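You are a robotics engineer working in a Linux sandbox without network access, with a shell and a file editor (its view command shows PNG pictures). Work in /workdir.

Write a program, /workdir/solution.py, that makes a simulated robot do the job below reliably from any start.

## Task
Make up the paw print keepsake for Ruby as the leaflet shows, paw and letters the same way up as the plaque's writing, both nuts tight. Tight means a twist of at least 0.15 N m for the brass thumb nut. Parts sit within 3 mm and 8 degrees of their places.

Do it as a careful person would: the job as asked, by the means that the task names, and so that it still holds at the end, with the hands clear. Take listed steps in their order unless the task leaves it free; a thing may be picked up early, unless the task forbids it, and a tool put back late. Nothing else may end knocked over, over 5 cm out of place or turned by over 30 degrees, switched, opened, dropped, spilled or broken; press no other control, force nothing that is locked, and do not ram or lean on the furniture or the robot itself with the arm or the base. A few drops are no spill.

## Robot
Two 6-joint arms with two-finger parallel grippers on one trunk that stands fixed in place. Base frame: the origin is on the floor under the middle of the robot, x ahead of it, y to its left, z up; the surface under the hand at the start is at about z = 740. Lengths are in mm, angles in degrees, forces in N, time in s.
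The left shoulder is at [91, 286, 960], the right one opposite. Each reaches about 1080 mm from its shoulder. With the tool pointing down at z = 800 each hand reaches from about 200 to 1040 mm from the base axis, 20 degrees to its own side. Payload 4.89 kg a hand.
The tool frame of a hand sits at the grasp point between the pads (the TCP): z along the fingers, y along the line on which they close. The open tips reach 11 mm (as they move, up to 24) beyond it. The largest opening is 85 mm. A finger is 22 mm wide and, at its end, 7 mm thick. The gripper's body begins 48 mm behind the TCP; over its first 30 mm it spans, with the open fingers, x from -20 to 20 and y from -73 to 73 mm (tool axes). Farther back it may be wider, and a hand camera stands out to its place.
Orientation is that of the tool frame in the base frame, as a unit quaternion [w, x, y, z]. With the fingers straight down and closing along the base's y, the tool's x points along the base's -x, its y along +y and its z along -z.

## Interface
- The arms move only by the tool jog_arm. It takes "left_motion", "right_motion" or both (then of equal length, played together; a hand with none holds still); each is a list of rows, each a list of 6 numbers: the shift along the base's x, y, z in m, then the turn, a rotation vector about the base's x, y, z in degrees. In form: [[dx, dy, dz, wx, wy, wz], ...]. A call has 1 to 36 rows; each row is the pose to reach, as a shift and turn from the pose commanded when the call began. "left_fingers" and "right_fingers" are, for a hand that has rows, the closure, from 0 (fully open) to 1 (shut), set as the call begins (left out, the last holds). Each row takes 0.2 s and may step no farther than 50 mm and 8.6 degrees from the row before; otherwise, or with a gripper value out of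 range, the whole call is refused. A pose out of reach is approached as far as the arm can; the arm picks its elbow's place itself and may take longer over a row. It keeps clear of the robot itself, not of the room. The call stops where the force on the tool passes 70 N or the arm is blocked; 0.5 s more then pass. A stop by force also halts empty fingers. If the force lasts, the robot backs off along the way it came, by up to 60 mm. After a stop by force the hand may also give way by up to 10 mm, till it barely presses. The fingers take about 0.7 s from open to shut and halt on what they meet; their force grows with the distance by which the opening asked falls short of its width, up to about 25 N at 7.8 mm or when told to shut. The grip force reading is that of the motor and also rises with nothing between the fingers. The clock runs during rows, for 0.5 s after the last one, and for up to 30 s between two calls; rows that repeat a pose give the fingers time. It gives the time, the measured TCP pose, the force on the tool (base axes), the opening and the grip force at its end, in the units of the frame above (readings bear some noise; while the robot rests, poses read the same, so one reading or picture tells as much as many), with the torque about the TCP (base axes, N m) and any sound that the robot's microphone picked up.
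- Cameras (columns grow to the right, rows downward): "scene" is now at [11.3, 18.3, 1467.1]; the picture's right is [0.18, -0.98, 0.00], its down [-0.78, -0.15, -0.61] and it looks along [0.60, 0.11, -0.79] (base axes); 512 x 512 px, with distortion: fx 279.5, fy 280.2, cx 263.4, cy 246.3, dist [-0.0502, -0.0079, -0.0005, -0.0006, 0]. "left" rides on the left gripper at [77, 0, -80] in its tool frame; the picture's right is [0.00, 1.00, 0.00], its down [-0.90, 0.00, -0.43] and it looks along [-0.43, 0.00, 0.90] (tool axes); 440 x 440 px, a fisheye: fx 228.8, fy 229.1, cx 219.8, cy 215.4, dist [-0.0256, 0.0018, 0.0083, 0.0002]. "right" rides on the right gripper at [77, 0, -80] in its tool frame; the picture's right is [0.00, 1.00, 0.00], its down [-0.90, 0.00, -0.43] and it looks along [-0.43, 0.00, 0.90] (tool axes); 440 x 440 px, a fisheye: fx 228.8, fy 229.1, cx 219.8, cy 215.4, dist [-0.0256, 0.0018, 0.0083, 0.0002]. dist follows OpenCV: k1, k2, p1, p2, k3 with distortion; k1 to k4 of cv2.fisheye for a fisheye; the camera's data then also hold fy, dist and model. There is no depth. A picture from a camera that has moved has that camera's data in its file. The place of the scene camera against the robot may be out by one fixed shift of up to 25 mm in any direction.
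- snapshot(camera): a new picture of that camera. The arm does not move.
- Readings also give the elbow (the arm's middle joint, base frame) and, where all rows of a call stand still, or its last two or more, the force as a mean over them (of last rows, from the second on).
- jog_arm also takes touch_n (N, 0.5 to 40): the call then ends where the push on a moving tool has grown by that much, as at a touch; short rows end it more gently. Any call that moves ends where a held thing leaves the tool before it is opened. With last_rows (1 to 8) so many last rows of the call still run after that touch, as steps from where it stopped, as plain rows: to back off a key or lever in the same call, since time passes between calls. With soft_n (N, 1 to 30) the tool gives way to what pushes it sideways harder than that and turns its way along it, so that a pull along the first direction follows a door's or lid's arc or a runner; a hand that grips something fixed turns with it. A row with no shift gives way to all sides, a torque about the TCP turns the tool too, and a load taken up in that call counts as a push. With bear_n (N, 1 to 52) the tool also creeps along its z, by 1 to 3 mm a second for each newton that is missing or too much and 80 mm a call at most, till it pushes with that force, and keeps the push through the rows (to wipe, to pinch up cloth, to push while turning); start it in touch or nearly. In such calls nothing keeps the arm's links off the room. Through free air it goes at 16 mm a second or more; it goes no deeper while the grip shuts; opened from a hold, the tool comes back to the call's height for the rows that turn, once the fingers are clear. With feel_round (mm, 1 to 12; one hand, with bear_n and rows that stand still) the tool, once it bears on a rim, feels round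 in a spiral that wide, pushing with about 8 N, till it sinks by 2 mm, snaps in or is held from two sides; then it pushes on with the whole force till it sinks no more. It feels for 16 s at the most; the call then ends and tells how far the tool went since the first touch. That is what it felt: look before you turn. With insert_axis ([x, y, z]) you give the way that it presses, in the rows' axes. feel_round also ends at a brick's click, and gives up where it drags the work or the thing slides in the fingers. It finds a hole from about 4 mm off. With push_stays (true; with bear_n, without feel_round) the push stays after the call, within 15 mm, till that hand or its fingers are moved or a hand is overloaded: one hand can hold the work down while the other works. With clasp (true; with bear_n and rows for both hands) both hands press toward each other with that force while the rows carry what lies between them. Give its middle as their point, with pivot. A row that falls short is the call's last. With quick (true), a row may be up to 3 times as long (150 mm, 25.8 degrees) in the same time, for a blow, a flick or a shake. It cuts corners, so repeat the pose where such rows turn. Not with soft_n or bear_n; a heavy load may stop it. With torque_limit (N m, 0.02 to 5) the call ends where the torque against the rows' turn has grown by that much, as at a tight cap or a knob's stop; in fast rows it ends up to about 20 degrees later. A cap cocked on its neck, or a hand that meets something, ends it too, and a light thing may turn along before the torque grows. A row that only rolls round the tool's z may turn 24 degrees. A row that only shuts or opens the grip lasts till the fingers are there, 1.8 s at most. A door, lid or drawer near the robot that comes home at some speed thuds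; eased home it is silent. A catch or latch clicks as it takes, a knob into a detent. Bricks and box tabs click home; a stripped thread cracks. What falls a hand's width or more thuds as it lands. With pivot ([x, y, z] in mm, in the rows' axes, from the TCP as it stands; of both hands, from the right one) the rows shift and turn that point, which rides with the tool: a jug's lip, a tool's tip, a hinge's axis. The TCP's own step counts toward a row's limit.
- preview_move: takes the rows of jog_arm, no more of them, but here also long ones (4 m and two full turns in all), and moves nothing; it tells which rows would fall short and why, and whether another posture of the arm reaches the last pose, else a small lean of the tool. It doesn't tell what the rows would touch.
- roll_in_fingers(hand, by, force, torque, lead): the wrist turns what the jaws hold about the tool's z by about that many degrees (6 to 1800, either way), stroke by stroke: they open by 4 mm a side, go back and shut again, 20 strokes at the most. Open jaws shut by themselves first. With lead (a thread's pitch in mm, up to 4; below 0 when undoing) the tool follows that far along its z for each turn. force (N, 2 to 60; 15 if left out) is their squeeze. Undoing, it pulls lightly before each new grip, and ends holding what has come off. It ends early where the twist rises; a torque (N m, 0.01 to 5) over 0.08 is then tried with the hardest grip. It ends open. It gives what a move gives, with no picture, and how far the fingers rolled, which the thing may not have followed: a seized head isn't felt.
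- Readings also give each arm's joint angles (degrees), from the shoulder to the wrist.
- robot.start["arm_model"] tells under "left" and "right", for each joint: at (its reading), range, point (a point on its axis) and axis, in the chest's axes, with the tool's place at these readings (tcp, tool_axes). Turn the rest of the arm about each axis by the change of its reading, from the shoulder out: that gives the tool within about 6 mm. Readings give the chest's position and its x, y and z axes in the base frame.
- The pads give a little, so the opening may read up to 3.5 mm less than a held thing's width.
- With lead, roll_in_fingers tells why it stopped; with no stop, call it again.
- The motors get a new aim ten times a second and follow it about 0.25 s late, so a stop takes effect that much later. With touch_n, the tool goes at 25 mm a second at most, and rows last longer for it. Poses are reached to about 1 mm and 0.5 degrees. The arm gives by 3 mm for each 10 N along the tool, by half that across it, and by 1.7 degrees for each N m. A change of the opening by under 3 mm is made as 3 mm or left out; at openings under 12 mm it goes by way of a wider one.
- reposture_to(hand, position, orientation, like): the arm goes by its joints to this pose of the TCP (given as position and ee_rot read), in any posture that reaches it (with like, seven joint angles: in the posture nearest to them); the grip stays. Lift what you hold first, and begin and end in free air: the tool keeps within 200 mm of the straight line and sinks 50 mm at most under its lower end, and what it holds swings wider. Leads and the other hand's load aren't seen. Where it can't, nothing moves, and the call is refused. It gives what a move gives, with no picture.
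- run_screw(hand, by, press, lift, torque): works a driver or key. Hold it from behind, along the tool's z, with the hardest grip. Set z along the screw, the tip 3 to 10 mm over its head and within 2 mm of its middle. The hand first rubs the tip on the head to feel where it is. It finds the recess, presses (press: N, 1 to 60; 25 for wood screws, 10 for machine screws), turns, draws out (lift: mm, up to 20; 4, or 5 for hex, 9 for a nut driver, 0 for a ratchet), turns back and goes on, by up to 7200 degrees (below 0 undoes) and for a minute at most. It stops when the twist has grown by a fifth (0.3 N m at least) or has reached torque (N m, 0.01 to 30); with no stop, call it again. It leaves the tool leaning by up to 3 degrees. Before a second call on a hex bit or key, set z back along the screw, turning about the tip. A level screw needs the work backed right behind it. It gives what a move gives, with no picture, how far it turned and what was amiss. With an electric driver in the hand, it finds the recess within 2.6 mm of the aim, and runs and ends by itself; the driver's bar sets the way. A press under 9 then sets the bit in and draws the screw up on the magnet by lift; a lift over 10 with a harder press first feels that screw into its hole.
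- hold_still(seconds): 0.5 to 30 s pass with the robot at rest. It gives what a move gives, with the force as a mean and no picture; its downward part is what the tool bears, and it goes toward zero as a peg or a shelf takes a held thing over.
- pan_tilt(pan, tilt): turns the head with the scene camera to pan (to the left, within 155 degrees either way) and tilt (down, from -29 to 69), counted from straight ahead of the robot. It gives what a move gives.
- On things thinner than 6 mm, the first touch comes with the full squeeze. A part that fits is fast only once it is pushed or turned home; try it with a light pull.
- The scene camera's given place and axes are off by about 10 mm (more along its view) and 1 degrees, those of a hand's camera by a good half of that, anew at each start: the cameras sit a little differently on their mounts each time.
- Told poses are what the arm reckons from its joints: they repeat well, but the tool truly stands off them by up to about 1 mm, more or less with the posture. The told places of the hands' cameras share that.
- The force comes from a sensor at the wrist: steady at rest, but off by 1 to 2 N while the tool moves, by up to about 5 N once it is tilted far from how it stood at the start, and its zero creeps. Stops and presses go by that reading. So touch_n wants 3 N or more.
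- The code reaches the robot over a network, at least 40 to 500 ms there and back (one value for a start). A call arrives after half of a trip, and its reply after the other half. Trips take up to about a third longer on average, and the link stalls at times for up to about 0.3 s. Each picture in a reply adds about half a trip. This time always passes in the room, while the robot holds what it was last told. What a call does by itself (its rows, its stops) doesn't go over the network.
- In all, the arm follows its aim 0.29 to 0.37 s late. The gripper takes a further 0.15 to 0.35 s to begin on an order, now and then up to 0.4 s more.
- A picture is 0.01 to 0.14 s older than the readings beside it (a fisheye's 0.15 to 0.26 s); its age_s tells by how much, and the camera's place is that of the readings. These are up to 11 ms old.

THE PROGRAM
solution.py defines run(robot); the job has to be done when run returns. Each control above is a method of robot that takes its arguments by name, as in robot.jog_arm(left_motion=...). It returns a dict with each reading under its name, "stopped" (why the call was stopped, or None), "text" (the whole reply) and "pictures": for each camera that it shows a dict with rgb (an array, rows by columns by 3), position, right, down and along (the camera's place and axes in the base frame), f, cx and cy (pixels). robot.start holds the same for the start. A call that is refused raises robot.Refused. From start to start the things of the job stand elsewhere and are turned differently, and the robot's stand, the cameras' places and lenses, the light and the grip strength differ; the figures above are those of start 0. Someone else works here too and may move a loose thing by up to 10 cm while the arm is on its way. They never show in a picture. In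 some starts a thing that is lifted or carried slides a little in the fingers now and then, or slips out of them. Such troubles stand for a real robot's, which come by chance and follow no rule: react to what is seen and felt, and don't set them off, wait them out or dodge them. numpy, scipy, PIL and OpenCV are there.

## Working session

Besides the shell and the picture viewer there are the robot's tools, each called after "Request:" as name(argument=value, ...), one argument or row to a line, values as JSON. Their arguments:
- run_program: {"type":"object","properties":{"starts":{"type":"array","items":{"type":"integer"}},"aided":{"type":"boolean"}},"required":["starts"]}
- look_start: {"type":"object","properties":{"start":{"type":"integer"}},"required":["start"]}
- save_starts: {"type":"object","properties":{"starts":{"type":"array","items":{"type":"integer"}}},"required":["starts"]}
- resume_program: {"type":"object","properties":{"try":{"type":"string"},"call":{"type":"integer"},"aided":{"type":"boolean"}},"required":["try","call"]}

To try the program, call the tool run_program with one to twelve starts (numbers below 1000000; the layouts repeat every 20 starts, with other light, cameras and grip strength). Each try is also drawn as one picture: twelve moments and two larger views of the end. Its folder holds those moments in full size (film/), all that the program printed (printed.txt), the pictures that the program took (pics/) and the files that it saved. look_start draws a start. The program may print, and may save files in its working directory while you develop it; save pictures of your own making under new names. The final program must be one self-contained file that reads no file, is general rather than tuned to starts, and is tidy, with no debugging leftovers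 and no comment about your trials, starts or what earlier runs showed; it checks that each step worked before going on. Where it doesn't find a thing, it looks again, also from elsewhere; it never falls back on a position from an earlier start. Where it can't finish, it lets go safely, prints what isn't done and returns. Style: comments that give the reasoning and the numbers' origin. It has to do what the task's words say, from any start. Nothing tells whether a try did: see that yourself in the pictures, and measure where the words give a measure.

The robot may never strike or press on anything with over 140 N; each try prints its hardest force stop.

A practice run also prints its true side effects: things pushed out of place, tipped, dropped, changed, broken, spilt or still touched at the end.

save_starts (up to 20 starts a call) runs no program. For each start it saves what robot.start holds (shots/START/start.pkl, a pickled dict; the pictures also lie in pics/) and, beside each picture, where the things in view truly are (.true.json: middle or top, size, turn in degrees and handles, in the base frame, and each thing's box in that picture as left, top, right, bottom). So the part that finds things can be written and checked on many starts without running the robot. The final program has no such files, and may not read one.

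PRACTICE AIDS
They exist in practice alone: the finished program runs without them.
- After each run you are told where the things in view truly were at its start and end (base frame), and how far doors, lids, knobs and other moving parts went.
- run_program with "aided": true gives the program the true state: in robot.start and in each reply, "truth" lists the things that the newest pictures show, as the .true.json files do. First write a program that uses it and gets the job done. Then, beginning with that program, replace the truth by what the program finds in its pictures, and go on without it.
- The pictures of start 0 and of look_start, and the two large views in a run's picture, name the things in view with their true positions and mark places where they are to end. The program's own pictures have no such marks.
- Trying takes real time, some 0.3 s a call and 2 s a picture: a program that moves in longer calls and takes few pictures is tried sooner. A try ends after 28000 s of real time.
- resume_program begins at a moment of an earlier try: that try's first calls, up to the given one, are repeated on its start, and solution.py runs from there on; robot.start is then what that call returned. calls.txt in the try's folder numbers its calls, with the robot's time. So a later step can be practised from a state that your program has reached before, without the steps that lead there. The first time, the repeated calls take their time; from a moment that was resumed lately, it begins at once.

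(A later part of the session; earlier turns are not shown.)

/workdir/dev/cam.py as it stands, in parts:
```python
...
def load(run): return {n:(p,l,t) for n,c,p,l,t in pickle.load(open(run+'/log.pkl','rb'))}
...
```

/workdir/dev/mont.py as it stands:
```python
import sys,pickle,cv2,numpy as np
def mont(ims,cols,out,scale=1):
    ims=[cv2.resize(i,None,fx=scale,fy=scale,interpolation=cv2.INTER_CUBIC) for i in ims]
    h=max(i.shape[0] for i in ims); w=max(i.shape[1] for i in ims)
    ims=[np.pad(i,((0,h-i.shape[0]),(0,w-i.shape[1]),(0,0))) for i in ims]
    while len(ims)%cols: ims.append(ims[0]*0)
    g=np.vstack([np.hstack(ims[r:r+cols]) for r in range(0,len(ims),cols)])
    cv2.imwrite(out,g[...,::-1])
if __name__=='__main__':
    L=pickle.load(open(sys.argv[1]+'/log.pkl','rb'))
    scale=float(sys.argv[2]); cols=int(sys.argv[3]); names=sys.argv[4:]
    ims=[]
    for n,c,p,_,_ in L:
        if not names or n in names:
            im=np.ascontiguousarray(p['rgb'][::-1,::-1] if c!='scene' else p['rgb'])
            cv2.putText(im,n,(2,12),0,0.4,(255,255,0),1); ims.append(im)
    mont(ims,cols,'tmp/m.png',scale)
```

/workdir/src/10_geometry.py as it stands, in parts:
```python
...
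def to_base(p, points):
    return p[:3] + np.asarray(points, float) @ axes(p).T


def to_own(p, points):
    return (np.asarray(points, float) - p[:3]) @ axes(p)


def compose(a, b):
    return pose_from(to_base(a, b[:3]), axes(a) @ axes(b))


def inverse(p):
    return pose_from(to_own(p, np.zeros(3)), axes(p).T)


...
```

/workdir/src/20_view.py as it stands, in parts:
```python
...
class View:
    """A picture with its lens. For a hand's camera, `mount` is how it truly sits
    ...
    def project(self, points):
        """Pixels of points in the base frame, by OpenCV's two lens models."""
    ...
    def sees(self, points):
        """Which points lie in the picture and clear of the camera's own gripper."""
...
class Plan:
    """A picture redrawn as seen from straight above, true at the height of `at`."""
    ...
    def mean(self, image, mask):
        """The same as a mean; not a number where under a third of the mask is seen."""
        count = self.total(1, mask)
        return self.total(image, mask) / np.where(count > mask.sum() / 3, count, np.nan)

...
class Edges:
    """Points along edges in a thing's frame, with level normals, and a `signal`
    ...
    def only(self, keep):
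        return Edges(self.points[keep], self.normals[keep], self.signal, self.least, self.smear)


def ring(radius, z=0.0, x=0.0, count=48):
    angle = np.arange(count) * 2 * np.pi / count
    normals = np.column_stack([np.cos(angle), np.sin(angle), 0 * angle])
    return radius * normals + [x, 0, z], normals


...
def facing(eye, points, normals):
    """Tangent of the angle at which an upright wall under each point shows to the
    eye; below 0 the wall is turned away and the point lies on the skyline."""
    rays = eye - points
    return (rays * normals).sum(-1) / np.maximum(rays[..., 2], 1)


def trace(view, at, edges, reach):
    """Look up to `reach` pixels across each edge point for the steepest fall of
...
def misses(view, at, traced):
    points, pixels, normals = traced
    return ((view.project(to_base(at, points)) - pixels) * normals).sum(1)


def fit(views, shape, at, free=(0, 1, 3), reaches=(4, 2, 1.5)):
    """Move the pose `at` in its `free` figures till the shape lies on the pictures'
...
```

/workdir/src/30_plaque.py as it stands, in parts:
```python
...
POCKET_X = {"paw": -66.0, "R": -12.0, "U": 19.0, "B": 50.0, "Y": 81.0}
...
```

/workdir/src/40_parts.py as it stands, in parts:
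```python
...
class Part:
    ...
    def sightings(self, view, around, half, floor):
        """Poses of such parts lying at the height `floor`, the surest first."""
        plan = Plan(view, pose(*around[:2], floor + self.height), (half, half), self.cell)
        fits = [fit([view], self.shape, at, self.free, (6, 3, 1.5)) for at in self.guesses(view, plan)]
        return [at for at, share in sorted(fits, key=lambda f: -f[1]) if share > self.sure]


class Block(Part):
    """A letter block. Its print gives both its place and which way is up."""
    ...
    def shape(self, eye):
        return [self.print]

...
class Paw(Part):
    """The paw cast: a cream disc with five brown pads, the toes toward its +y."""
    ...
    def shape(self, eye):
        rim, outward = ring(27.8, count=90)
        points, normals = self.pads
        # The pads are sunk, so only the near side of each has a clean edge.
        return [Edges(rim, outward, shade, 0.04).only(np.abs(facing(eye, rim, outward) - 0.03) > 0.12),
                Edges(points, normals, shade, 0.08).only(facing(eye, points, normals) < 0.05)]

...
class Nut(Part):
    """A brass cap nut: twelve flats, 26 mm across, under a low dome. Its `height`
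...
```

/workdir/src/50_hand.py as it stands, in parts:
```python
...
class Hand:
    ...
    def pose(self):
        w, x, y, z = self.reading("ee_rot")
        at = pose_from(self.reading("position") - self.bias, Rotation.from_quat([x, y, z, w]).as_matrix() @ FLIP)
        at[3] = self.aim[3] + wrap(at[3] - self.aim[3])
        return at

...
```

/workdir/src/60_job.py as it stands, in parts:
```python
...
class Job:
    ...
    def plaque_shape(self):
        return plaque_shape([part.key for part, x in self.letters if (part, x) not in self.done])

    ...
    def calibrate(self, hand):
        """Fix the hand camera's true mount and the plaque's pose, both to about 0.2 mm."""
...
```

```bash
cd /workdir; cat > dev/lib.py <<'E'
import glob, pickle, json, os, sys
def dbg(*a): pass
for f in sorted(glob.glob('/workdir/src/*.py')): exec(compile(open(f).read(), f, 'exec'))
from mont import mont
np.set_printoptions(precision=2, suppress=True, linewidth=200)
def u8(a): return np.ascontiguousarray(np.clip(a,0,255).astype(np.uint8))
def log(run):
    d=glob.glob(f'/workdir/runs/{run}' if '_' in run else f'/workdir/runs/{run}*')[0]
    L=pickle.load(open(d+'/log.pkl','rb'))
    if L and 'rgb' not in L[0]['pic']:
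        fs=sorted([f for f in glob.glob(d+'/pics/*.png') if f.endswith(('left.png','right.png')) and not os.path.basename(f).startswith('000')],key=lambda f:int(os.path.basename(f).split('_')[0]))
        for e,f in zip(L,fs[-len(L):]): e['file']=f
    return L
def V(e):
    if 'rgb' not in e['pic']: e['pic']['rgb']=cv2.imread(e['file'])[...,::-1].copy()
    return View(e['pic'],e['mount'],e['gap'],e.get('lift',0))
def label(im,t):
    im=u8(im); cv2.putText(im,str(t),(2,12),0,0.45,(255,255,0),1); return im
def overlay(v,shape,at,scale=2,reach=1.5,box=None):
    im=u8(cv2.resize(v.rgb,None,fx=scale,fy=scale,interpolation=cv2.INTER_CUBIC))
    for e in shape(to_own(at,v.eye)):
        e=e.only(v.sees(to_base(at,e.points)))
        if not len(e.points): continue
        for p in v.project(to_base(at,e.points)): cv2.circle(im,tuple(int(x) for x in (p+.5)*scale),1,(255,0,0),-1)
        t=trace(v,at,e,reach); m=np.abs(misses(v,at,t))<0.8
        for p in t[1][m]: cv2.circle(im,tuple(int(x) for x in (p+.5)*scale),1,(0,255,0),-1)
    if box:
        c=(v.project(at[:3])*scale).astype(int); b=box*scale
        im=np.pad(im,((b,b),(b,b),(0,0)))[c[1]:c[1]+2*b,c[0]:c[0]+2*b]
    return u8(im[::-1,::-1])
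def T(e,name): return [t for t in (e['truth'] or []) if name in t['name']]
E
cat > dev/pics.py <<'E'
from lib import *
L=log(sys.argv[1]); scale=float(sys.argv[2]); cols=int(sys.argv[3])
idx=[j for a in sys.argv[4:] for j in (range(int(a.split('-')[0]),int(a.split('-')[1])+1) if '-' in a else [int(a)])]
mont([label(V(L[i]).rgb[::-1,::-1],f"{i} {L[i]['name']}") for i in idx],cols,'tmp/m.png',scale)
E
cut -c1-170 runs/015_start21/printed.txt | head -100; head -12 runs/015_start43/printed.txt; python3 dev/pics.py 015_start43 0.9 4 14-18 32 33 36 37 39 40 41
```

```text
[14 #2] find_plaque [821.11 101.69 757.43  93.19   0.     0.  ] 1.0
[14 #2] survey [826. 104. 760.  93.   0.   0.] [821.11 101.69 760.   -86.81   0.     0.  ] [569.11  72.63 760.   -90.     0.     0.  ] 729.11 445.11
[16 #3] find_plaque [821.27 101.87 757.29  93.14   0.     0.  ] 1.0
[32 #7] calibrate [-4.7   5.7  -0.42  0.12  0.8  -0.31] [825.79 101.12 759.76 -86.41   0.     0.  ] 0.96
[38 #8] track [ 0.18 -0.14  0.    0.    0.    0.  ] 0.93 0.96
[60 #9] find_plaque [568.65  72.76 760.03  89.95   0.     0.  ] 1.0
[76 #13] calibrate [-4.35  5.8  -0.61  0.12  0.67 -0.05] [568.93  72.82 760.29 -90.39   0.     0.  ] 0.93
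[83 #14] find paw [array([905.17, 418.39, 761.  , -90.03,  -0.  ,   0.  ])]
[90 #16] located [905.37 418.31 759.86 -90.63  -0.     0.  ] 0.85 -90.03 0
[99 #17] gripped [-0.09 -0.35  0.   -1.13  0.    0.  ] 0.64 [  0.42   0.14 -12.4   -1.07  -0.01  -0.18] 55.9
[106 #18] track [-0.22 -0.11  0.   -0.05  0.    0.  ] 0.66 0.48
[112 #19] find_plaque [568.5   72.73 760.18  89.5    0.     0.  ] 1.0
[117 #20] track [ 0.42 -0.08  0.    0.08  0.    0.  ] 0.67 0.5
[117 #20] hover [-0.01  0.04 -0.  ] -0.0 0.58 55.9
Try 1 of 6: the paw cast slid in the fingers.
[138 #21] find paw [array([904.98, 417.98, 761.  , -89.55,  -0.  ,   0.  ])]
[145 #23] located [905.17 417.91 759.65 -91.13  -0.     0.  ] 0.87 -89.55 0
[154 #24] gripped [ 0.12 -0.39  0.   -0.46  0.    0.  ] 0.62 [ -0.08   0.15 -12.08  -0.43   0.01   0.07] 55.9
[162 #25] track [-0.02 -0.09  0.    0.02  0.    0.  ] 0.67 0.49
[168 #26] find_plaque [568.78  72.81 760.06  89.53   0.     0.  ] 1.0
[172 #27] track [-0.24 -0.22  0.    0.03  0.    0.  ] 0.68 0.51
[172 #27] hover [ 0.02  0.04 -0.  ] 0.13 0.58 55.9
Try 2 of 6: the paw cast slid in the fingers.
[194 #28] find paw [array([905.28, 418.83, 761.  , -85.55,  -0.  ,   0.  ])]
[200 #30] located [905.64 418.93 760.05 -86.52  -0.     0.  ] 0.84 -85.55 0
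[209 #31] gripped [-0.05 -0.08  0.   -0.8   0.    0.  ] 0.74 [  0.03   0.07 -12.32  -0.63  -0.17  -0.16] 55.9
[217 #32] track [0.23 0.41 0.   0.01 0.   0.  ] 0.71 0.57
[217 #32] hover [ 0.02  0.07 -0.  ] 0.29 0.65 55.9
[219 #33] track [-0.02 -0.87  0.   -0.07  0.    0.  ] 0.68 0.62
[219 #33] hover [ 0.03  0.07 -0.  ] 0.15 0.69 55.9
[223 #33] lowered -0.55 [-0.04 -0.05 -0.55  0.03  0.24 -0.08]
[227 #34] track [0.04 0.12 0.   0.06 0.   0.  ] 0.99 1.0
[227 #34] seated [-0.01  0.31  0.    0.06  0.    0.  ] 0.87
[234 #35] find R [array([789.88, 318.65, 763.  , -81.64,  -0.  ,   0.  ])]
[240 #37] located [790.11 318.35 764.08 -82.    -0.     0.  ] 1.0 -81.64 0
[249 #38] gripped [ 0.08 -0.01  0.    0.09  0.    0.  ] 1.0 [ -0.64  -0.02 -14.34   0.21  -0.05   0.17] 23.9
[256 #39] track [0.05 0.16 0.   0.02 0.   0.  ] 0.8 0.56
[256 #39] hover [-1.66 -0.21 -0.  ] 0.26 0.95 23.9
Try 1 of 6: the letter R slid in the fingers.
[277 #40] find R [array([790.85, 318.37, 763.  , -81.64,  -0.  ,   0.  ])]
[283 #42] located [791.19 318.26 763.71 -82.01  -0.     0.  ] 1.0 -81.64 0
[292 #43] gripped [ 1.06 -0.13  0.    0.27  0.    0.  ] 1.0 [  0.12   0.04 -13.82   0.14   0.01   0.17] 23.9
[299 #44] track [-0.07  0.11  0.    0.02  0.    0.  ] 0.81 0.61
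[299 #44] hover [ 0.03 -0.04 -0.  ] -0.25 1.0 23.9
[302 #45] track [ 0.26  0.13  0.   -0.    0.    0.  ] 0.9 0.75
[302 #45] hover [ 0.03 -0.04 -0.  ] -0.21 1.0 23.9
[311 #45] lowered 0.85 [ 0.41  0.21  0.85  0.22 -0.07 -0.08]
[315 #46] track [-0.22 -0.08  0.    0.    0.    0.  ] 0.95 0.9
[315 #46] seated [ 0.33 -0.12  0.    0.14  0.    0.  ] 1.0
[322 #47] find U [array([795.42, 440.7 , 763.  , -95.91,  -0.  ,   0.  ])]
[329 #49] located [795.45 440.41 763.73 -96.37  -0.     0.  ] 1.0 -95.91 0
[337 #50] gripped [ 0.35 -0.44  0.    0.03  0.    0.  ] 1.0 [ -0.27   0.05 -14.13  -0.1   -0.09  -0.07] 23.9
[345 #51] track [-0.   -0.2   0.   -0.03  0.    0.  ] 0.8 0.51
[345 #51] hover [-0.01 -0.02  0.  ] -0.07 1.0 23.9
[347 #52] track [ 0.15 -0.    0.    0.01  0.    0.  ] 0.92 0.67
[347 #52] hover [-0.01  0.    0.  ] -0.09 1.0 23.9
[361 #52] lowered 0.88 [ 0.18 -0.09  0.88 -0.08  0.07 -0.07]
[365 #53] track [ 0.07 -0.01  0.   -0.01  0.    0.  ] 1.0 1.0
[365 #53] seated [ 0.22 -0.17  0.    0.12  0.    0.  ] 1.0
[372 #54] find B [array([ 900.24,  320.27,  763.  , -100.27,   -0.  ,    0.  ])]
[379 #56] located [ 900.29  320.08  763.34 -100.23   -0.      0.  ] 1.0 -100.27 0
[388 #57] gripped [ 0.   -0.17  0.    0.09  0.    0.  ] 1.0 [  0.66   0.04 -13.98   0.11   0.09  -0.03] 23.9
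[395 #58] track [-0.15  2.28  0.   -0.    0.    0.  ] 0.86 0.34
[400 #59] find_plaque [568.89  72.5  760.32  89.63   0.     0.  ] 1.0
[404 #60] track [ 0.23  2.48  0.   -0.07  0.    0.  ] 0.88 0.48
[409 #61] find_plaque [568.97  72.68 760.01  89.56   0.     0.  ] 1.0
[413 #62] track [0.18 2.74 0.   0.02 0.   0.  ] 0.89 0.52
[413 #62] hover [ 0.   -0.01 -0.  ] -0.04 1.0 23.9
[416 #63] track [ 0.12 -2.18  0.   -0.    0.    0.  ] 0.91 0.61
[416 #63] hover [-0.   -0.01  0.  ] -0.02 1.0 23.9
[420 #63] lowered 0.34 [ 0.27  0.03  0.34  0.38  0.09 -0.03]
[424 #64] track [-0.03  0.09  0.    0.04  0.    0.  ] 0.93 0.64
[424 #64] seated [ 0.07 -0.09  0.   -0.18  0.    0.  ] 1.0
[431 #65] find Y [array([819.94, 378.38, 763.  , -85.13,  -0.  ,   0.  ])]
[438 #67] located [820.2  378.26 763.81 -85.21  -0.     0.  ] 1.0 -85.13 0
[446 #68] gripped [ 0.23 -0.17  0.   -0.16  0.    0.  ] 1.0 [  0.27   0.05 -14.22  -0.22  -0.14  -0.14] 23.9
[454 #69] track [-0.1   3.03  0.   -0.01  0.    0.  ] 0.92 0.59
[454 #69] hover [-0.01 -0.02  0.  ] -0.16 1.0 23.9
[457 #70] track [-0.01  3.8   0.   -0.01  0.    0.  ] 0.88 0.0
[463 #71] find_plaque [568.52  73.34 760.09  89.44   0.     0.  ] 1.0
[470 #72] track [0.72 1.39 0.   0.15 0.   0.  ] 0.93 0.53
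[470 #72] hover [-0.03 -0.01  0.  ] -0.22 1.0 23.9
[479 #72] lowered 6.98 [ 0.25  0.31  6.98  0.19 -0.22  0.11]
[480 #73] track [ 0.03 -1.91  0.    0.03  0.    0.  ] 0.93 0.56
[488 #73] lowered 0.92 [ 0.02 -0.15  0.92  0.16  0.18  0.19]
[493 #74] track [-0.28  0.35  0.    0.    0.    0.  ] 0.99 0.88
[493 #74] seated [ 0.1  -0.38  0.    0.36  0.    0.  ] 1.0
[505 #75] find_plaque [571.75  74.02 756.94  90.64   0.     0.  ] 1.0
[521 #79] calibrate [ 0.92  0.12 -3.41  0.16 -0.58  0.86] [569.49  73.52 759.88 -90.32   0.     0.  ] 0.93
[525 #80] find spacer [array([ 801.28, -211.49,  760.  ,    0.  ,    0.  ,    0.  ]), array([ 799.14, -151.83,  760.  ,    0.  ,    0.  ,    0.  ])]
[532 #82] located [ 801.18 -211.67  761.01    0.      0.      0.  ] 1.0 90.0 0
[540 #83] gripped [ 0.4  -0.06  0.    0.    0.    0.  ] 1.0 [ -0.36  -0.32 -12.82 -89.89  -0.13  -0.08] 16.0
[548 #84] track [ 0.2  -0.09  0.   -0.04  0.    0.  ] 0.97 0.73
[548 #84] hover [0.05 0.12 0.  ] 0.0 0.83 16.0
[556 #84] lowered 22.34 [ 0.39  0.08 22.34 -0.29 -0.05  0.16]
[558 #85] track [-0.05  0.11  0.   -0.01  0.    0.  ] 0.95 0.55
[564 #85] lowered 1.14 [-0.77 -0.14  1.14  0.2  -0.05  0.  ]
[568 #86] track [-0.23  0.07  0.   -0.01  0.    0.  ] 0.98 0.82
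[568 #86] seated [-0.6   0.29  0.    0.    0.    0.  ] 0.78
[576 #87] find spacer [array([ 799.1 , -151.73,  760.  ,    0.  ,    0.  ,    0.  ])]
[14 #2] find_plaque [875.84 137.13 769.16 172.49   0.     0.  ] 1.0
[14 #2] survey [822. 160. 760. 174.   0.   0.] [875.84 137.13 760.    -7.51   0.     0.  ] [635.84 149.19 760.   -90.     0.     0.  ] 795.84 515.84
[16 #3] find_plaque [876.18 137.13 768.79 172.51   0.     0.  ] 0.99
[32 #7] calibrate [ 1.47 -3.46  8.04  0.06 -0.03 -0.33] [876.04 138.11 760.01  -7.18   0.     0.  ] 0.88
[39 #8] track [-0.02  0.1   0.   -0.07  0.    0.  ] 0.96 0.98
[64 #9] find_plaque [635.92 148.2  759.92  89.95   0.     0.  ] 1.0
[79 #13] calibrate [ 1.18 -3.53  9.05  0.18  0.11 -0.65] [636.11 148.56 758.74 -89.61   0.     0.  ] 0.94
[85 #14] find paw [array([954.2 , 470.68, 761.  , -89.26,  -0.  ,   0.  ])]
[91 #16] located [954.93 470.77 759.87 -90.2   -0.     0.  ] 0.82 -89.26 0
[99 #17] gripped [-0.04 -0.66  0.   -0.8   0.    0.  ] 0.59 [  0.25   0.26 -12.47  -0.75  -0.22   0.08] 56.0
[107 #18] track [ 0.6  -0.21  0.   -0.04  0.    0.  ] 0.75 0.59
[107 #18] hover [-0.03  0.04  0.  ] 0.02 0.53 56.0
```

View /workdir/tmp/m.png

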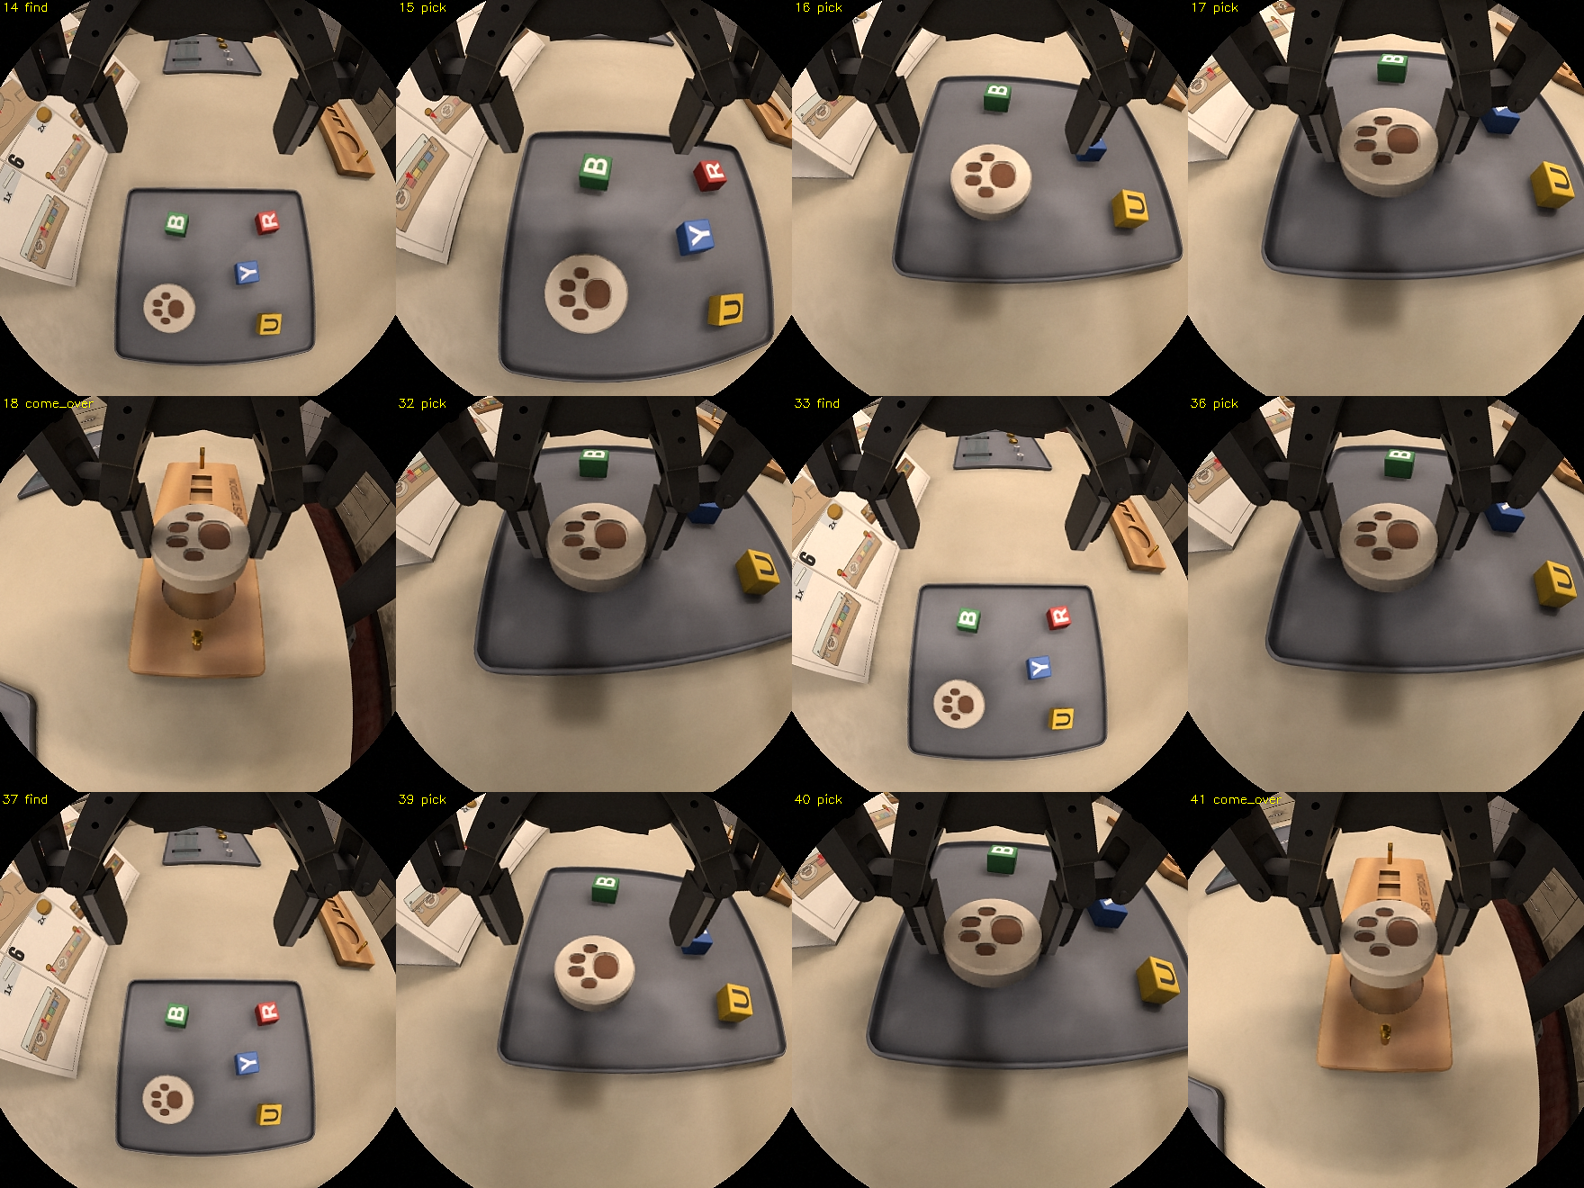

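```bash
cd /workdir; cat > dev/t19.py <<'E'
from lib import *
ims=[]; p=Paw()
for run,idx,at in (('015_start43',(15,16,17),pose(954.9,470.8,761,-90)),('015_start21',(15,16,17),pose(905.3,418.3,761,-90))):
    L=log(run); vs=[V(L[i]) for i in idx]
    for v in vs:
        a,q=fit([v],p.shape,at,(0,1,3)); print(a,q,fit([v],p.shape,at,(0,1,2,3)))
        for k in (0,1): print('    ',k,fit([v],lambda e:[p.shape(e)[k]],a,(0,1,2,3) if k else (0,1,2)))
        ims.append(overlay(v,p.shape,a,4,box=65))
mont(ims,3,'tmp/m.png',1)
E
python3 dev/t19.py
```

```text
[954.7  470.62 761.   -88.9    0.     0.  ] 0.8920863309352518 (array([954.73, 470.67, 760.28, -88.95,   0.  ,   0.  ]), np.float64(0.8992805755395683))
     0 (array([954.72, 470.66, 760.33, -88.9 ,   0.  ,   0.  ]), np.float64(0.8777777777777778))
     1 (array([954.83, 470.7 , 758.45, -89.09,   0.  ,   0.  ]), np.float64(0.9387755102040817))
[955.13 471.52 761.   -91.33   0.     0.  ] 0.8346456692913385 (array([955.16, 471.11, 760.26, -91.36,   0.  ,   0.  ]), np.float64(0.8582677165354331))
     0 (array([955.16, 471.23, 760.27, -91.33,   0.  ,   0.  ]), np.float64(0.9743589743589743))
     1 (array([955.13, 470.48, 760.45, -89.94,   0.  ,   0.  ]), np.float64(0.9387755102040817))
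[954.81 471.65 761.   -92.21   0.     0.  ] 0.6821705426356589 (array([954.82, 471.76, 761.16, -92.26,   0.  ,   0.  ]), np.float64(0.6744186046511628))
     0 (array([954.72, 471.72, 761.  , -92.21,   0.  ,   0.  ]), np.float64(0.7875))
     1 (array([954.7 , 470.67, 760.93, -90.15,   0.  ,   0.  ]), np.float64(0.8367346938775511))
[905.38 418.28 761.   -90.04   0.     0.  ] 0.875 (array([905.5 , 418.29, 759.69, -90.06,   0.  ,   0.  ]), np.float64(0.8888888888888888))
     0 (array([905.49, 418.24, 759.76, -90.04,   0.  ,   0.  ]), np.float64(0.8555555555555555))
     1 (array([905.55, 418.41, 758.14, -90.26,   0.  ,   0.  ]), np.float64(0.9444444444444444))
[905.2  418.96 761.   -91.88   0.     0.  ] 0.84251968503937 (array([905.16, 418.43, 759.93, -91.81,   0.  ,   0.  ]), np.float64(0.8492063492063492))
     0 (array([905.1 , 418.59, 759.99, -91.88,   0.  ,   0.  ]), np.float64(0.96))
     1 (array([905.12, 418.14, 760.58, -90.53,   0.  ,   0.  ]), np.float64(0.9607843137254902))
[905.11 418.94 761.   -92.05   0.     0.  ] 0.7398373983739838 (array([905.13, 418.79, 760.77, -91.96,   0.  ,   0.  ]), np.float64(0.7317073170731707))
     0 (array([905.05, 418.84, 760.7 , -92.05,   0.  ,   0.  ]), np.float64(0.8266666666666667))
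     1 (array([905.25, 418.1 , 760.79, -90.61,   0.  ,   0.  ]), np.float64(0.8979591836734694))
```

View /workdir/tmp/m.png

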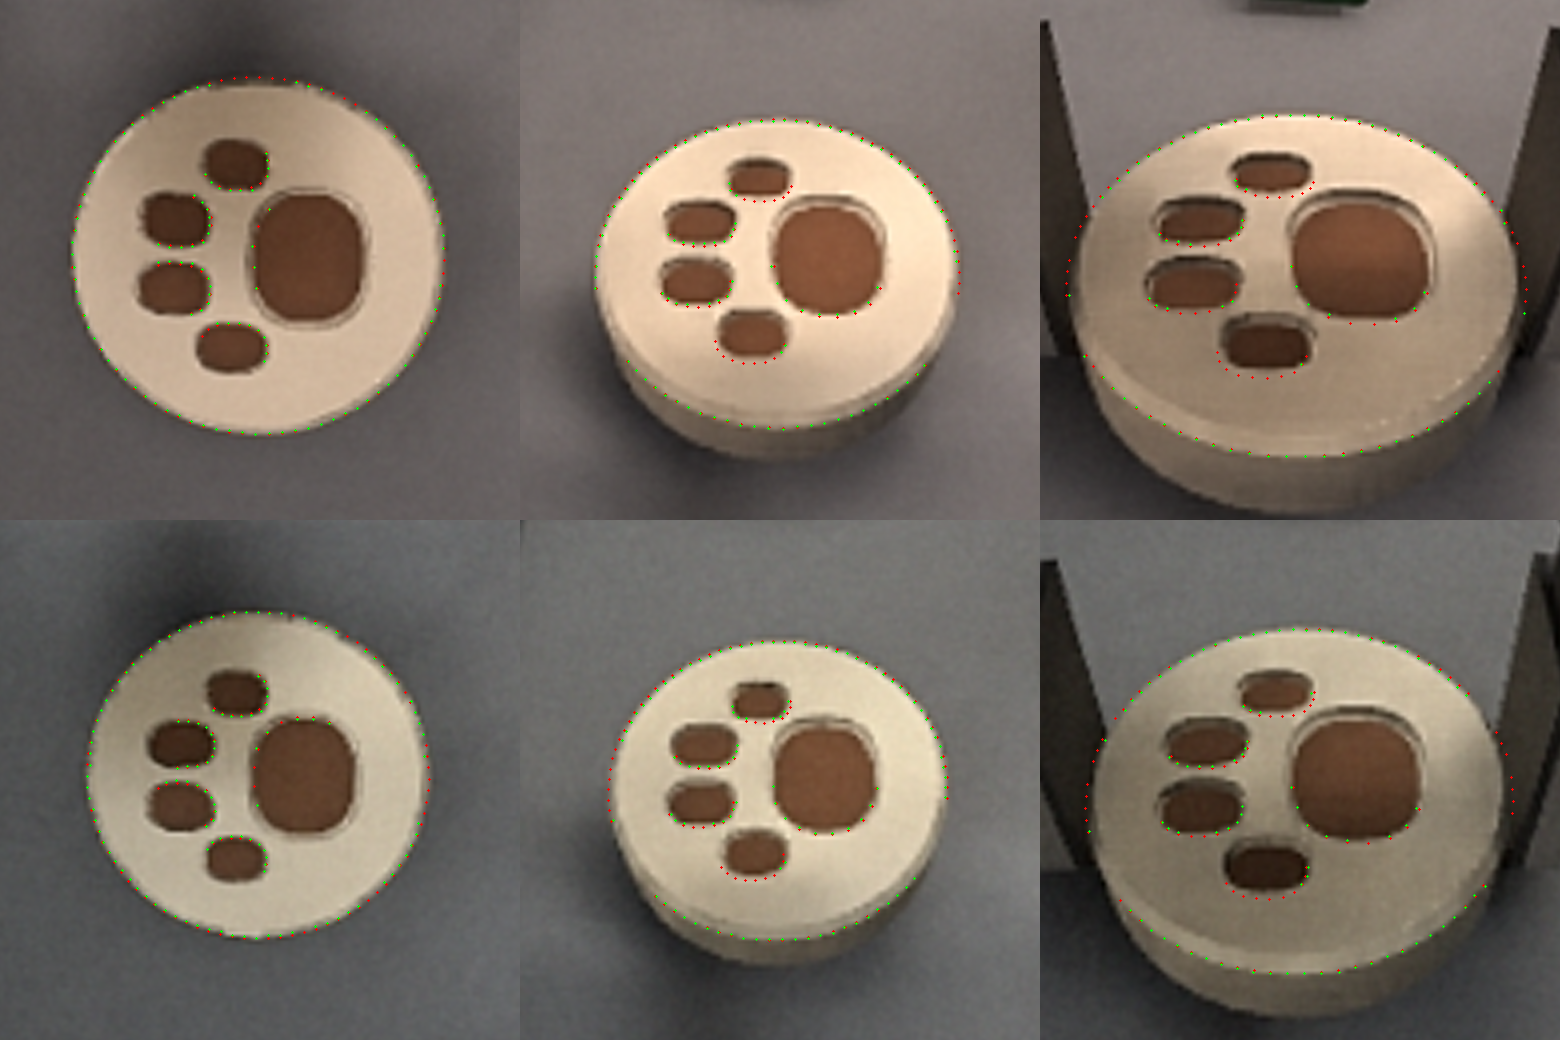

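```bash
cd /workdir; cat > dev/t20.py <<'E'
from lib import *
import time
p=Paw()
sets=[]
for run,idxs,at in (('015_start43',((15,16),(20,21),(25,26),(34,35),(38,39)),pose(954.9,470.8,761,-90)),('015_start21',((15,16),(22,23),(29,30)),pose(905.3,418.3,761,-90))):
    L=log(run)
    for idx in idxs:
        vs=[V(L[i]) for i in idx]; a=p.sightings(vs[0],vs[0].eye,100,744)[0]; sets.append((vs,a,V(L[idx[1]+1])))
for R,c in ((28,1.5),(28,1.2),(27.9,1.5),(28,1.0)):
    rim,out=ring(R,z=-c,count=90)
    sh=lambda eye:[Edges(rim,out,shade,0.04)]
    res=[]
    for vs,a,g in sets:
        b,q=fit(vs,sh,a,(0,1,2)); b2,q2=fit([g],sh,b,(0,1)); b3,_=fit([g],sh,b,(0,1,2)); res.append([b[2],q,b2[0]-b[0],b2[1]-b[1],q2,b3[2]]+[fit([v],sh,b,(0,1,2))[0][2] for v in vs])
    print(R,c); print(np.array(res).mean(0),np.array(res).std(0))
rim,out=ring(28,z=-1.3,count=90); sh=lambda eye:[Edges(rim,out,shade,0.04)]
poses=[fit(vs,sh,a,(0,1,2))[0] for vs,a,g in sets]
ims=[]
for (vs,a,g),b in list(zip(sets,poses))[::3]:
    for v in vs+[g]:
        pl=Plan(v,b,(30,30),0.125); im=u8(pl.rgb)
        for q in p.pads[0]: cv2.circle(im,tuple(((q[:2]+30)*8).round().astype(int).tolist()),1,(0,255,0),-1)
        ims.append(im[::-1])
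mont(ims,3,'tmp/m.png',1)
E
python3 dev/t20.py
```

```text
28 1.5
[760.92   0.81  -0.    -0.13   0.71 761.75 760.6  760.95] [0.2  0.09 0.24 0.13 0.06 0.23 0.22 0.24]
28 1.2
[760.62   0.81  -0.    -0.13   0.71 761.45 760.3  760.65] [0.2  0.08 0.24 0.13 0.06 0.23 0.22 0.24]
27.9 1.5
[761.13   0.82   0.01  -0.     0.69 762.06 761.12 761.39] [0.19 0.08 0.24 0.13 0.06 0.21 0.21 0.22]
28 1.0
[760.42   0.8   -0.    -0.13   0.71 761.25 760.1  760.45] [0.2  0.1  0.24 0.13 0.06 0.23 0.22 0.24]
```

View /workdir/tmp/m.png

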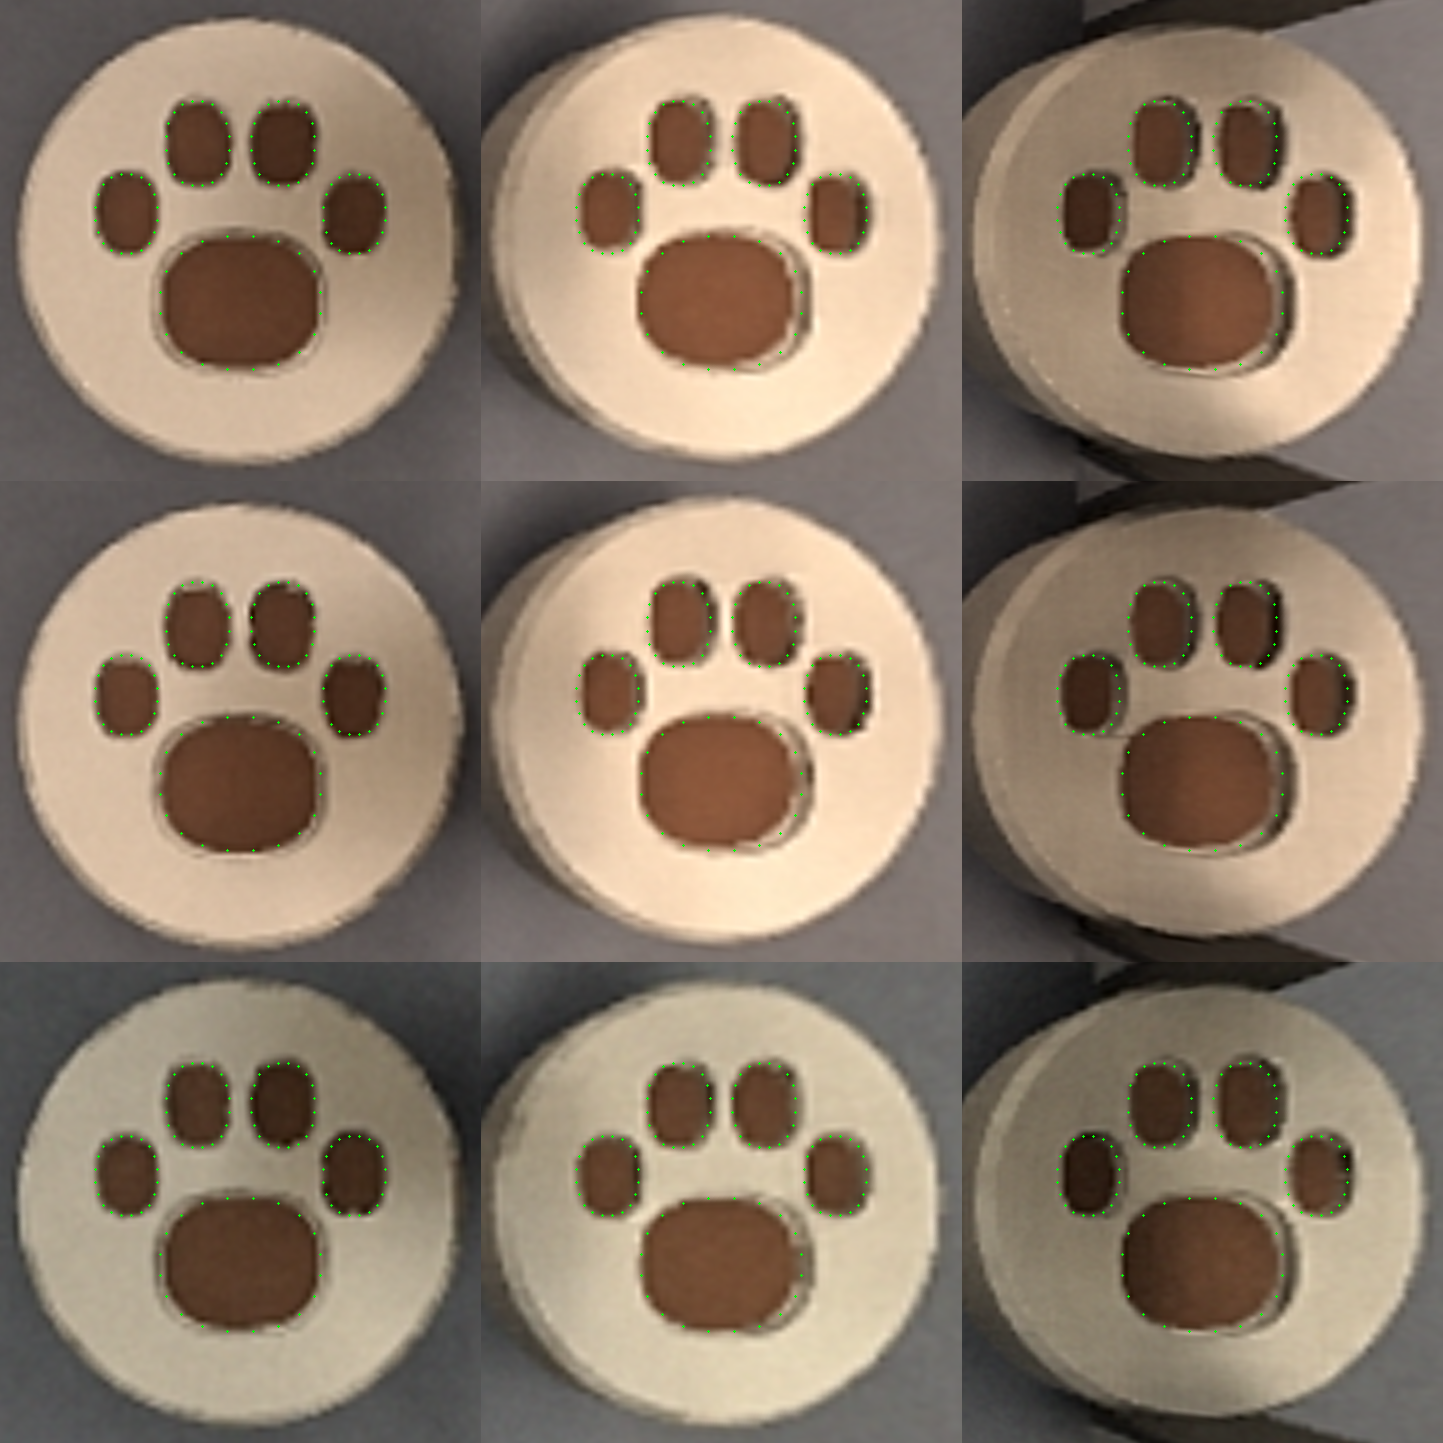

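```bash
cd /workdir; python3 - <<'E'
p='src/40_parts.py'; s=open(p).read()
s=s.replace('''        rim, outward = ring(27.8, count=90)
''','''        rim, outward = ring(27.95, z=-1.5, count=90)  # the lower edge of its chamfer
''').replace('''Edges(rim, outward, shade, 0.04).only(np.abs(facing(eye, rim, outward) - 0.03) > 0.12),''','''Edges(rim, outward, shade, 0.04),''')
open(p,'w').write(s)
E
cut -c1-170 runs/015_start21/printed.txt | sed -n 101,132p
cat > dev/t21.py <<'E'
from lib import *
ims=[]; p=Nut()
for run,idx,at in (('015_start21',(125,126,127,128),pose(803.0,-277,754.5,0)),('015_start21',(135,136,137),pose(807.5,-338.1,754.5,0))):
    L=log(run); vs=[V(L[i]) for i in idx]
    a,q=fit(vs[:1],p.shape,at,(0,1),(8,4,2)); print(a,q)
    for i,v in enumerate(vs):
        if i==3: a=compose(v.hand,compose(inverse(vs[2].hand),a))
        print('  ',fit([v],p.shape,a,(0,1),(8,4,2)))
        ims.append(overlay(v,p.shape,a,5,reach=3,box=39))
mont(ims,4,'tmp/m.png',1)
E
python3 dev/t21.py
```

```text
[583 #89] located [ 798.97 -151.58  760.77    0.      0.      0.  ] 1.0 90.0 0
[592 #90] gripped [ 0.43 -0.2   0.    0.    0.    0.  ] 1.0 [  0.1   -0.29 -12.44 -90.4    0.16  -0.08] 16.0
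[602 #91] track [-0.06  0.75  0.   -0.    0.    0.  ] 0.98 0.82
[602 #91] hover [ 0.14  0.08 -0.  ] 0.0 0.92 16.0
[616 #91] lowered 0.89 [ 0.03  0.25  0.89 -0.19  0.15  0.09]
[621 #92] track [ 0.07  0.09  0.   -0.06  0.    0.  ] 0.97 0.82
[621 #92] seated [ 0.01 -0.4   0.    0.    0.    0.  ] 0.72
[632 #93] find pane [array([ 909.68, -241.88,  762.  ,   92.06,    0.  ,    0.  ])]
[640 #95] located [ 909.49 -241.6   760.53   92.26    0.      0.  ] 0.87 92.06 0
[648 #96] gripped [ 0.37 -0.2   0.   -0.05  0.    0.  ] 0.58 [ 29.65   0.04 -10.77   0.18   0.12   0.1 ] 58.1
[656 #97] track [ 0.53 -0.59  0.    0.06  0.    0.  ] 1.0 1.0
[656 #97] hover [-0.16 -0.09  0.  ] -0.02 0.62 58.1
[671 #97] lowered 1.75 [ 0.56  0.02  1.75 -0.08 -0.61  0.17]
[673 #98] track [ 0.05 -0.15  0.   -0.05  0.    0.  ] 0.93 0.75
[686 #98] lowered -0.6 [-0.03  0.08 -0.6   0.13  0.44 -0.23]
[690 #99] track [ 0.03 -0.12  0.    0.11  0.    0.  ] 0.99 0.95
[690 #99] seated [ 0.42  0.34  0.   -0.02  0.    0.  ] 0.99
[696 #100] find nut [array([ 805.86, -339.41,  754.5 ,    0.  ,    0.  ,    0.  ]), array([ 804.71, -277.11,  754.5 ,    0.  ,    0.  ,    0.  ])]
[703 #102] located [ 806.51 -338.8   757.14    0.      0.      0.  ] 0.58 90.0 0
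[711 #103] gripped [0.49 1.03 0.   0.   0.   0.  ] 0.64 [  1.27  -0.21 -15.54 -90.05  -0.03   0.02] 27.0
[721 #104] track [-0.12  4.49  0.   -0.04  0.    0.  ] 0.92 0.0
[727 #105] find_plaque [569.63  73.73 759.55  89.64   0.     0.  ] 0.99
[732 #106] track [ 0.26  3.81  0.   -0.    0.    0.  ] 0.92 0.0
[737 #107] find_plaque [569.71  73.48 759.67  89.69   0.     0.  ] 1.0
[742 #108] track [ 0.07  3.85  0.   -0.06  0.    0.  ] 0.94 0.0
[748 #109] find_plaque [569.71  73.6  759.76  89.71   0.     0.  ] 1.0
Try 1 of 6: the plaque is not where it was seen.
[768 #110] find nut [array([ 806.15, -339.32,  754.5 ,    0.  ,    0.  ,    0.  ]), array([ 804.68, -277.76,  754.5 ,    0.  ,    0.  ,    0.  ])]
[774 #112] located [ 804.22 -276.79  757.03    0.      0.      0.  ] 0.6 90.0 0
[783 #113] gripped [-0.3   1.01  0.    0.    0.    0.  ] 0.63 [  0.93  -0.02 -15.64 -89.98  -0.16  -0.12] 27.0
[785 #113] STOP jog_arm stopped in row 5 (right hand): the held thing left the tool; the commanded pose is now the measured one
Try 2 of 6: the right hand was stopped in row 5 (right hand): the held thing left the tool; the commanded pose is now the measured one.
[ 803.86 -276.79  754.5     0.      0.      0.  ] 0.7833333333333333
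   (array([ 803.85, -276.79,  754.5 ,    0.  ,    0.  ,    0.  ]), np.float64(0.7833333333333333))
   (array([ 802.82, -274.51,  754.5 ,    0.  ,    0.  ,    0.  ]), np.float64(0.8833333333333333))
   (array([ 803.2 , -274.35,  754.5 ,    0.  ,    0.  ,    0.  ]), np.float64(0.8222222222222222))
   (array([570.77, 189.9 , 806.06,  -0.51,   0.09,  -0.03]), np.float64(0.6222222222222222))
[ 808.42 -338.15  754.5     0.      0.      0.  ] 0.6166666666666667
   (array([ 808.41, -338.16,  754.5 ,    0.  ,    0.  ,    0.  ]), np.float64(0.6166666666666667))
   (array([ 807.74, -335.98,  754.5 ,    0.  ,    0.  ,    0.  ]), np.float64(0.7833333333333333))
   (array([ 807.89, -335.26,  754.5 ,    0.  ,    0.  ,    0.  ]), np.float64(0.75))
```

View /workdir/tmp/m.png

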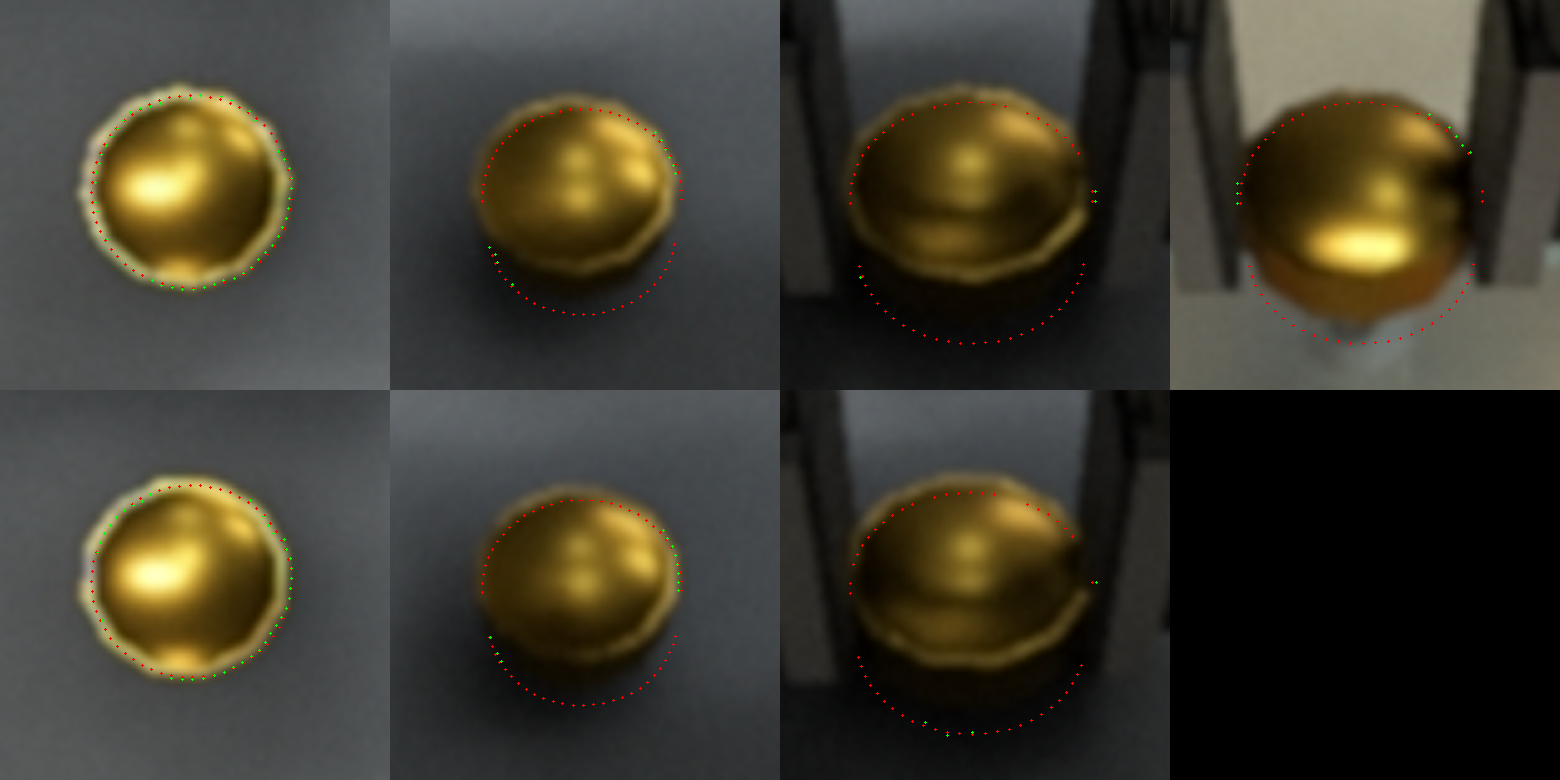

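```bash
cd /workdir; cat > dev/t22.py <<'E'
from lib import *
L=log('015_start21'); vs=[V(L[i]) for i in range(76,80)]
mount,at,q=calibrate(vs,L[76]['plaque'],plaque_shape(())); print(mount,at,q)
for p in [Paw()]+[Block(c) for c in 'RUBY']:
    s=compose(at,pose(POCKET_X[p.key],0,p.height-7)); a,q=fit(vs,p.shape,s,(0,1,2,3)); print(p.key,compose(inverse(s),a),q)
for i in (34,46,53,64,74):
    v=V(L[i]); at=L[i+1]['plaque']
    for p in [Paw()]+[Block(c) for c in 'RUBY']:
        if p.key in [k for k,x in L[i]['done']]:
            s=compose(at,pose(POCKET_X[p.key],0,p.height-7)); a,q=fit([v],p.shape,s,(0,1,3)); print(i,p.key,compose(inverse(s),a)[[0,1,3]],round(q,2),end=' | ')
    print()
E
python3 dev/t22.py; python3 dev/pics.py 015_start21 0.9 4 39 58 69 70 84 85 86 91 92 97 99 104
```

```text
[ 0.92  0.12 -3.41  0.16 -0.58  0.86] [569.49  73.52 759.88 -90.32   0.     0.  ] 0.9325842696629213
paw [ 0.37  0.14 -0.19  1.92 -0.    0.  ] 0.6642857142857143
R [-0.28  0.35  0.52  0.67 -0.    0.  ] 0.984375
U [-0.13  0.33  0.42  0.24 -0.    0.  ] 0.9821428571428571
B [-0.55  0.08  0.65  0.08 -0.    0.  ] 1.0
Y [ 0.05 -0.19  0.96  0.37 -0.    0.  ] 0.9565217391304348
34 paw [ 0.27 -0.01  1.26] 0.91 | 
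46 paw [ 0.48 -0.03  2.37] 0.84 | 46 R [0.12 0.33 0.14] 1.0 | 
53 paw [0.66 0.01 1.43] 0.7 | 53 R [0.01 0.23 0.34] 1.0 | 53 U [0.16 0.22 0.12] 1.0 | 
64 paw [ 1.17 -0.    1.65] 0.9 | 64 R [0.12 0.28 0.3 ] 1.0 | 64 U [ 0.23  0.21 -0.4 ] 1.0 | 64 B [ 0.09  0.07 -0.18] 1.0 | 
74 paw [ 0.74 -0.1   1.88] 0.94 | 74 R [-0.34  0.26  0.35] 1.0 | 74 U [-0.19  0.17 -0.01] 1.0 | 74 B [-0.33  0.06  0.24] 1.0 | 74 Y [0.38 0.11 0.36] 1.0 | 
```

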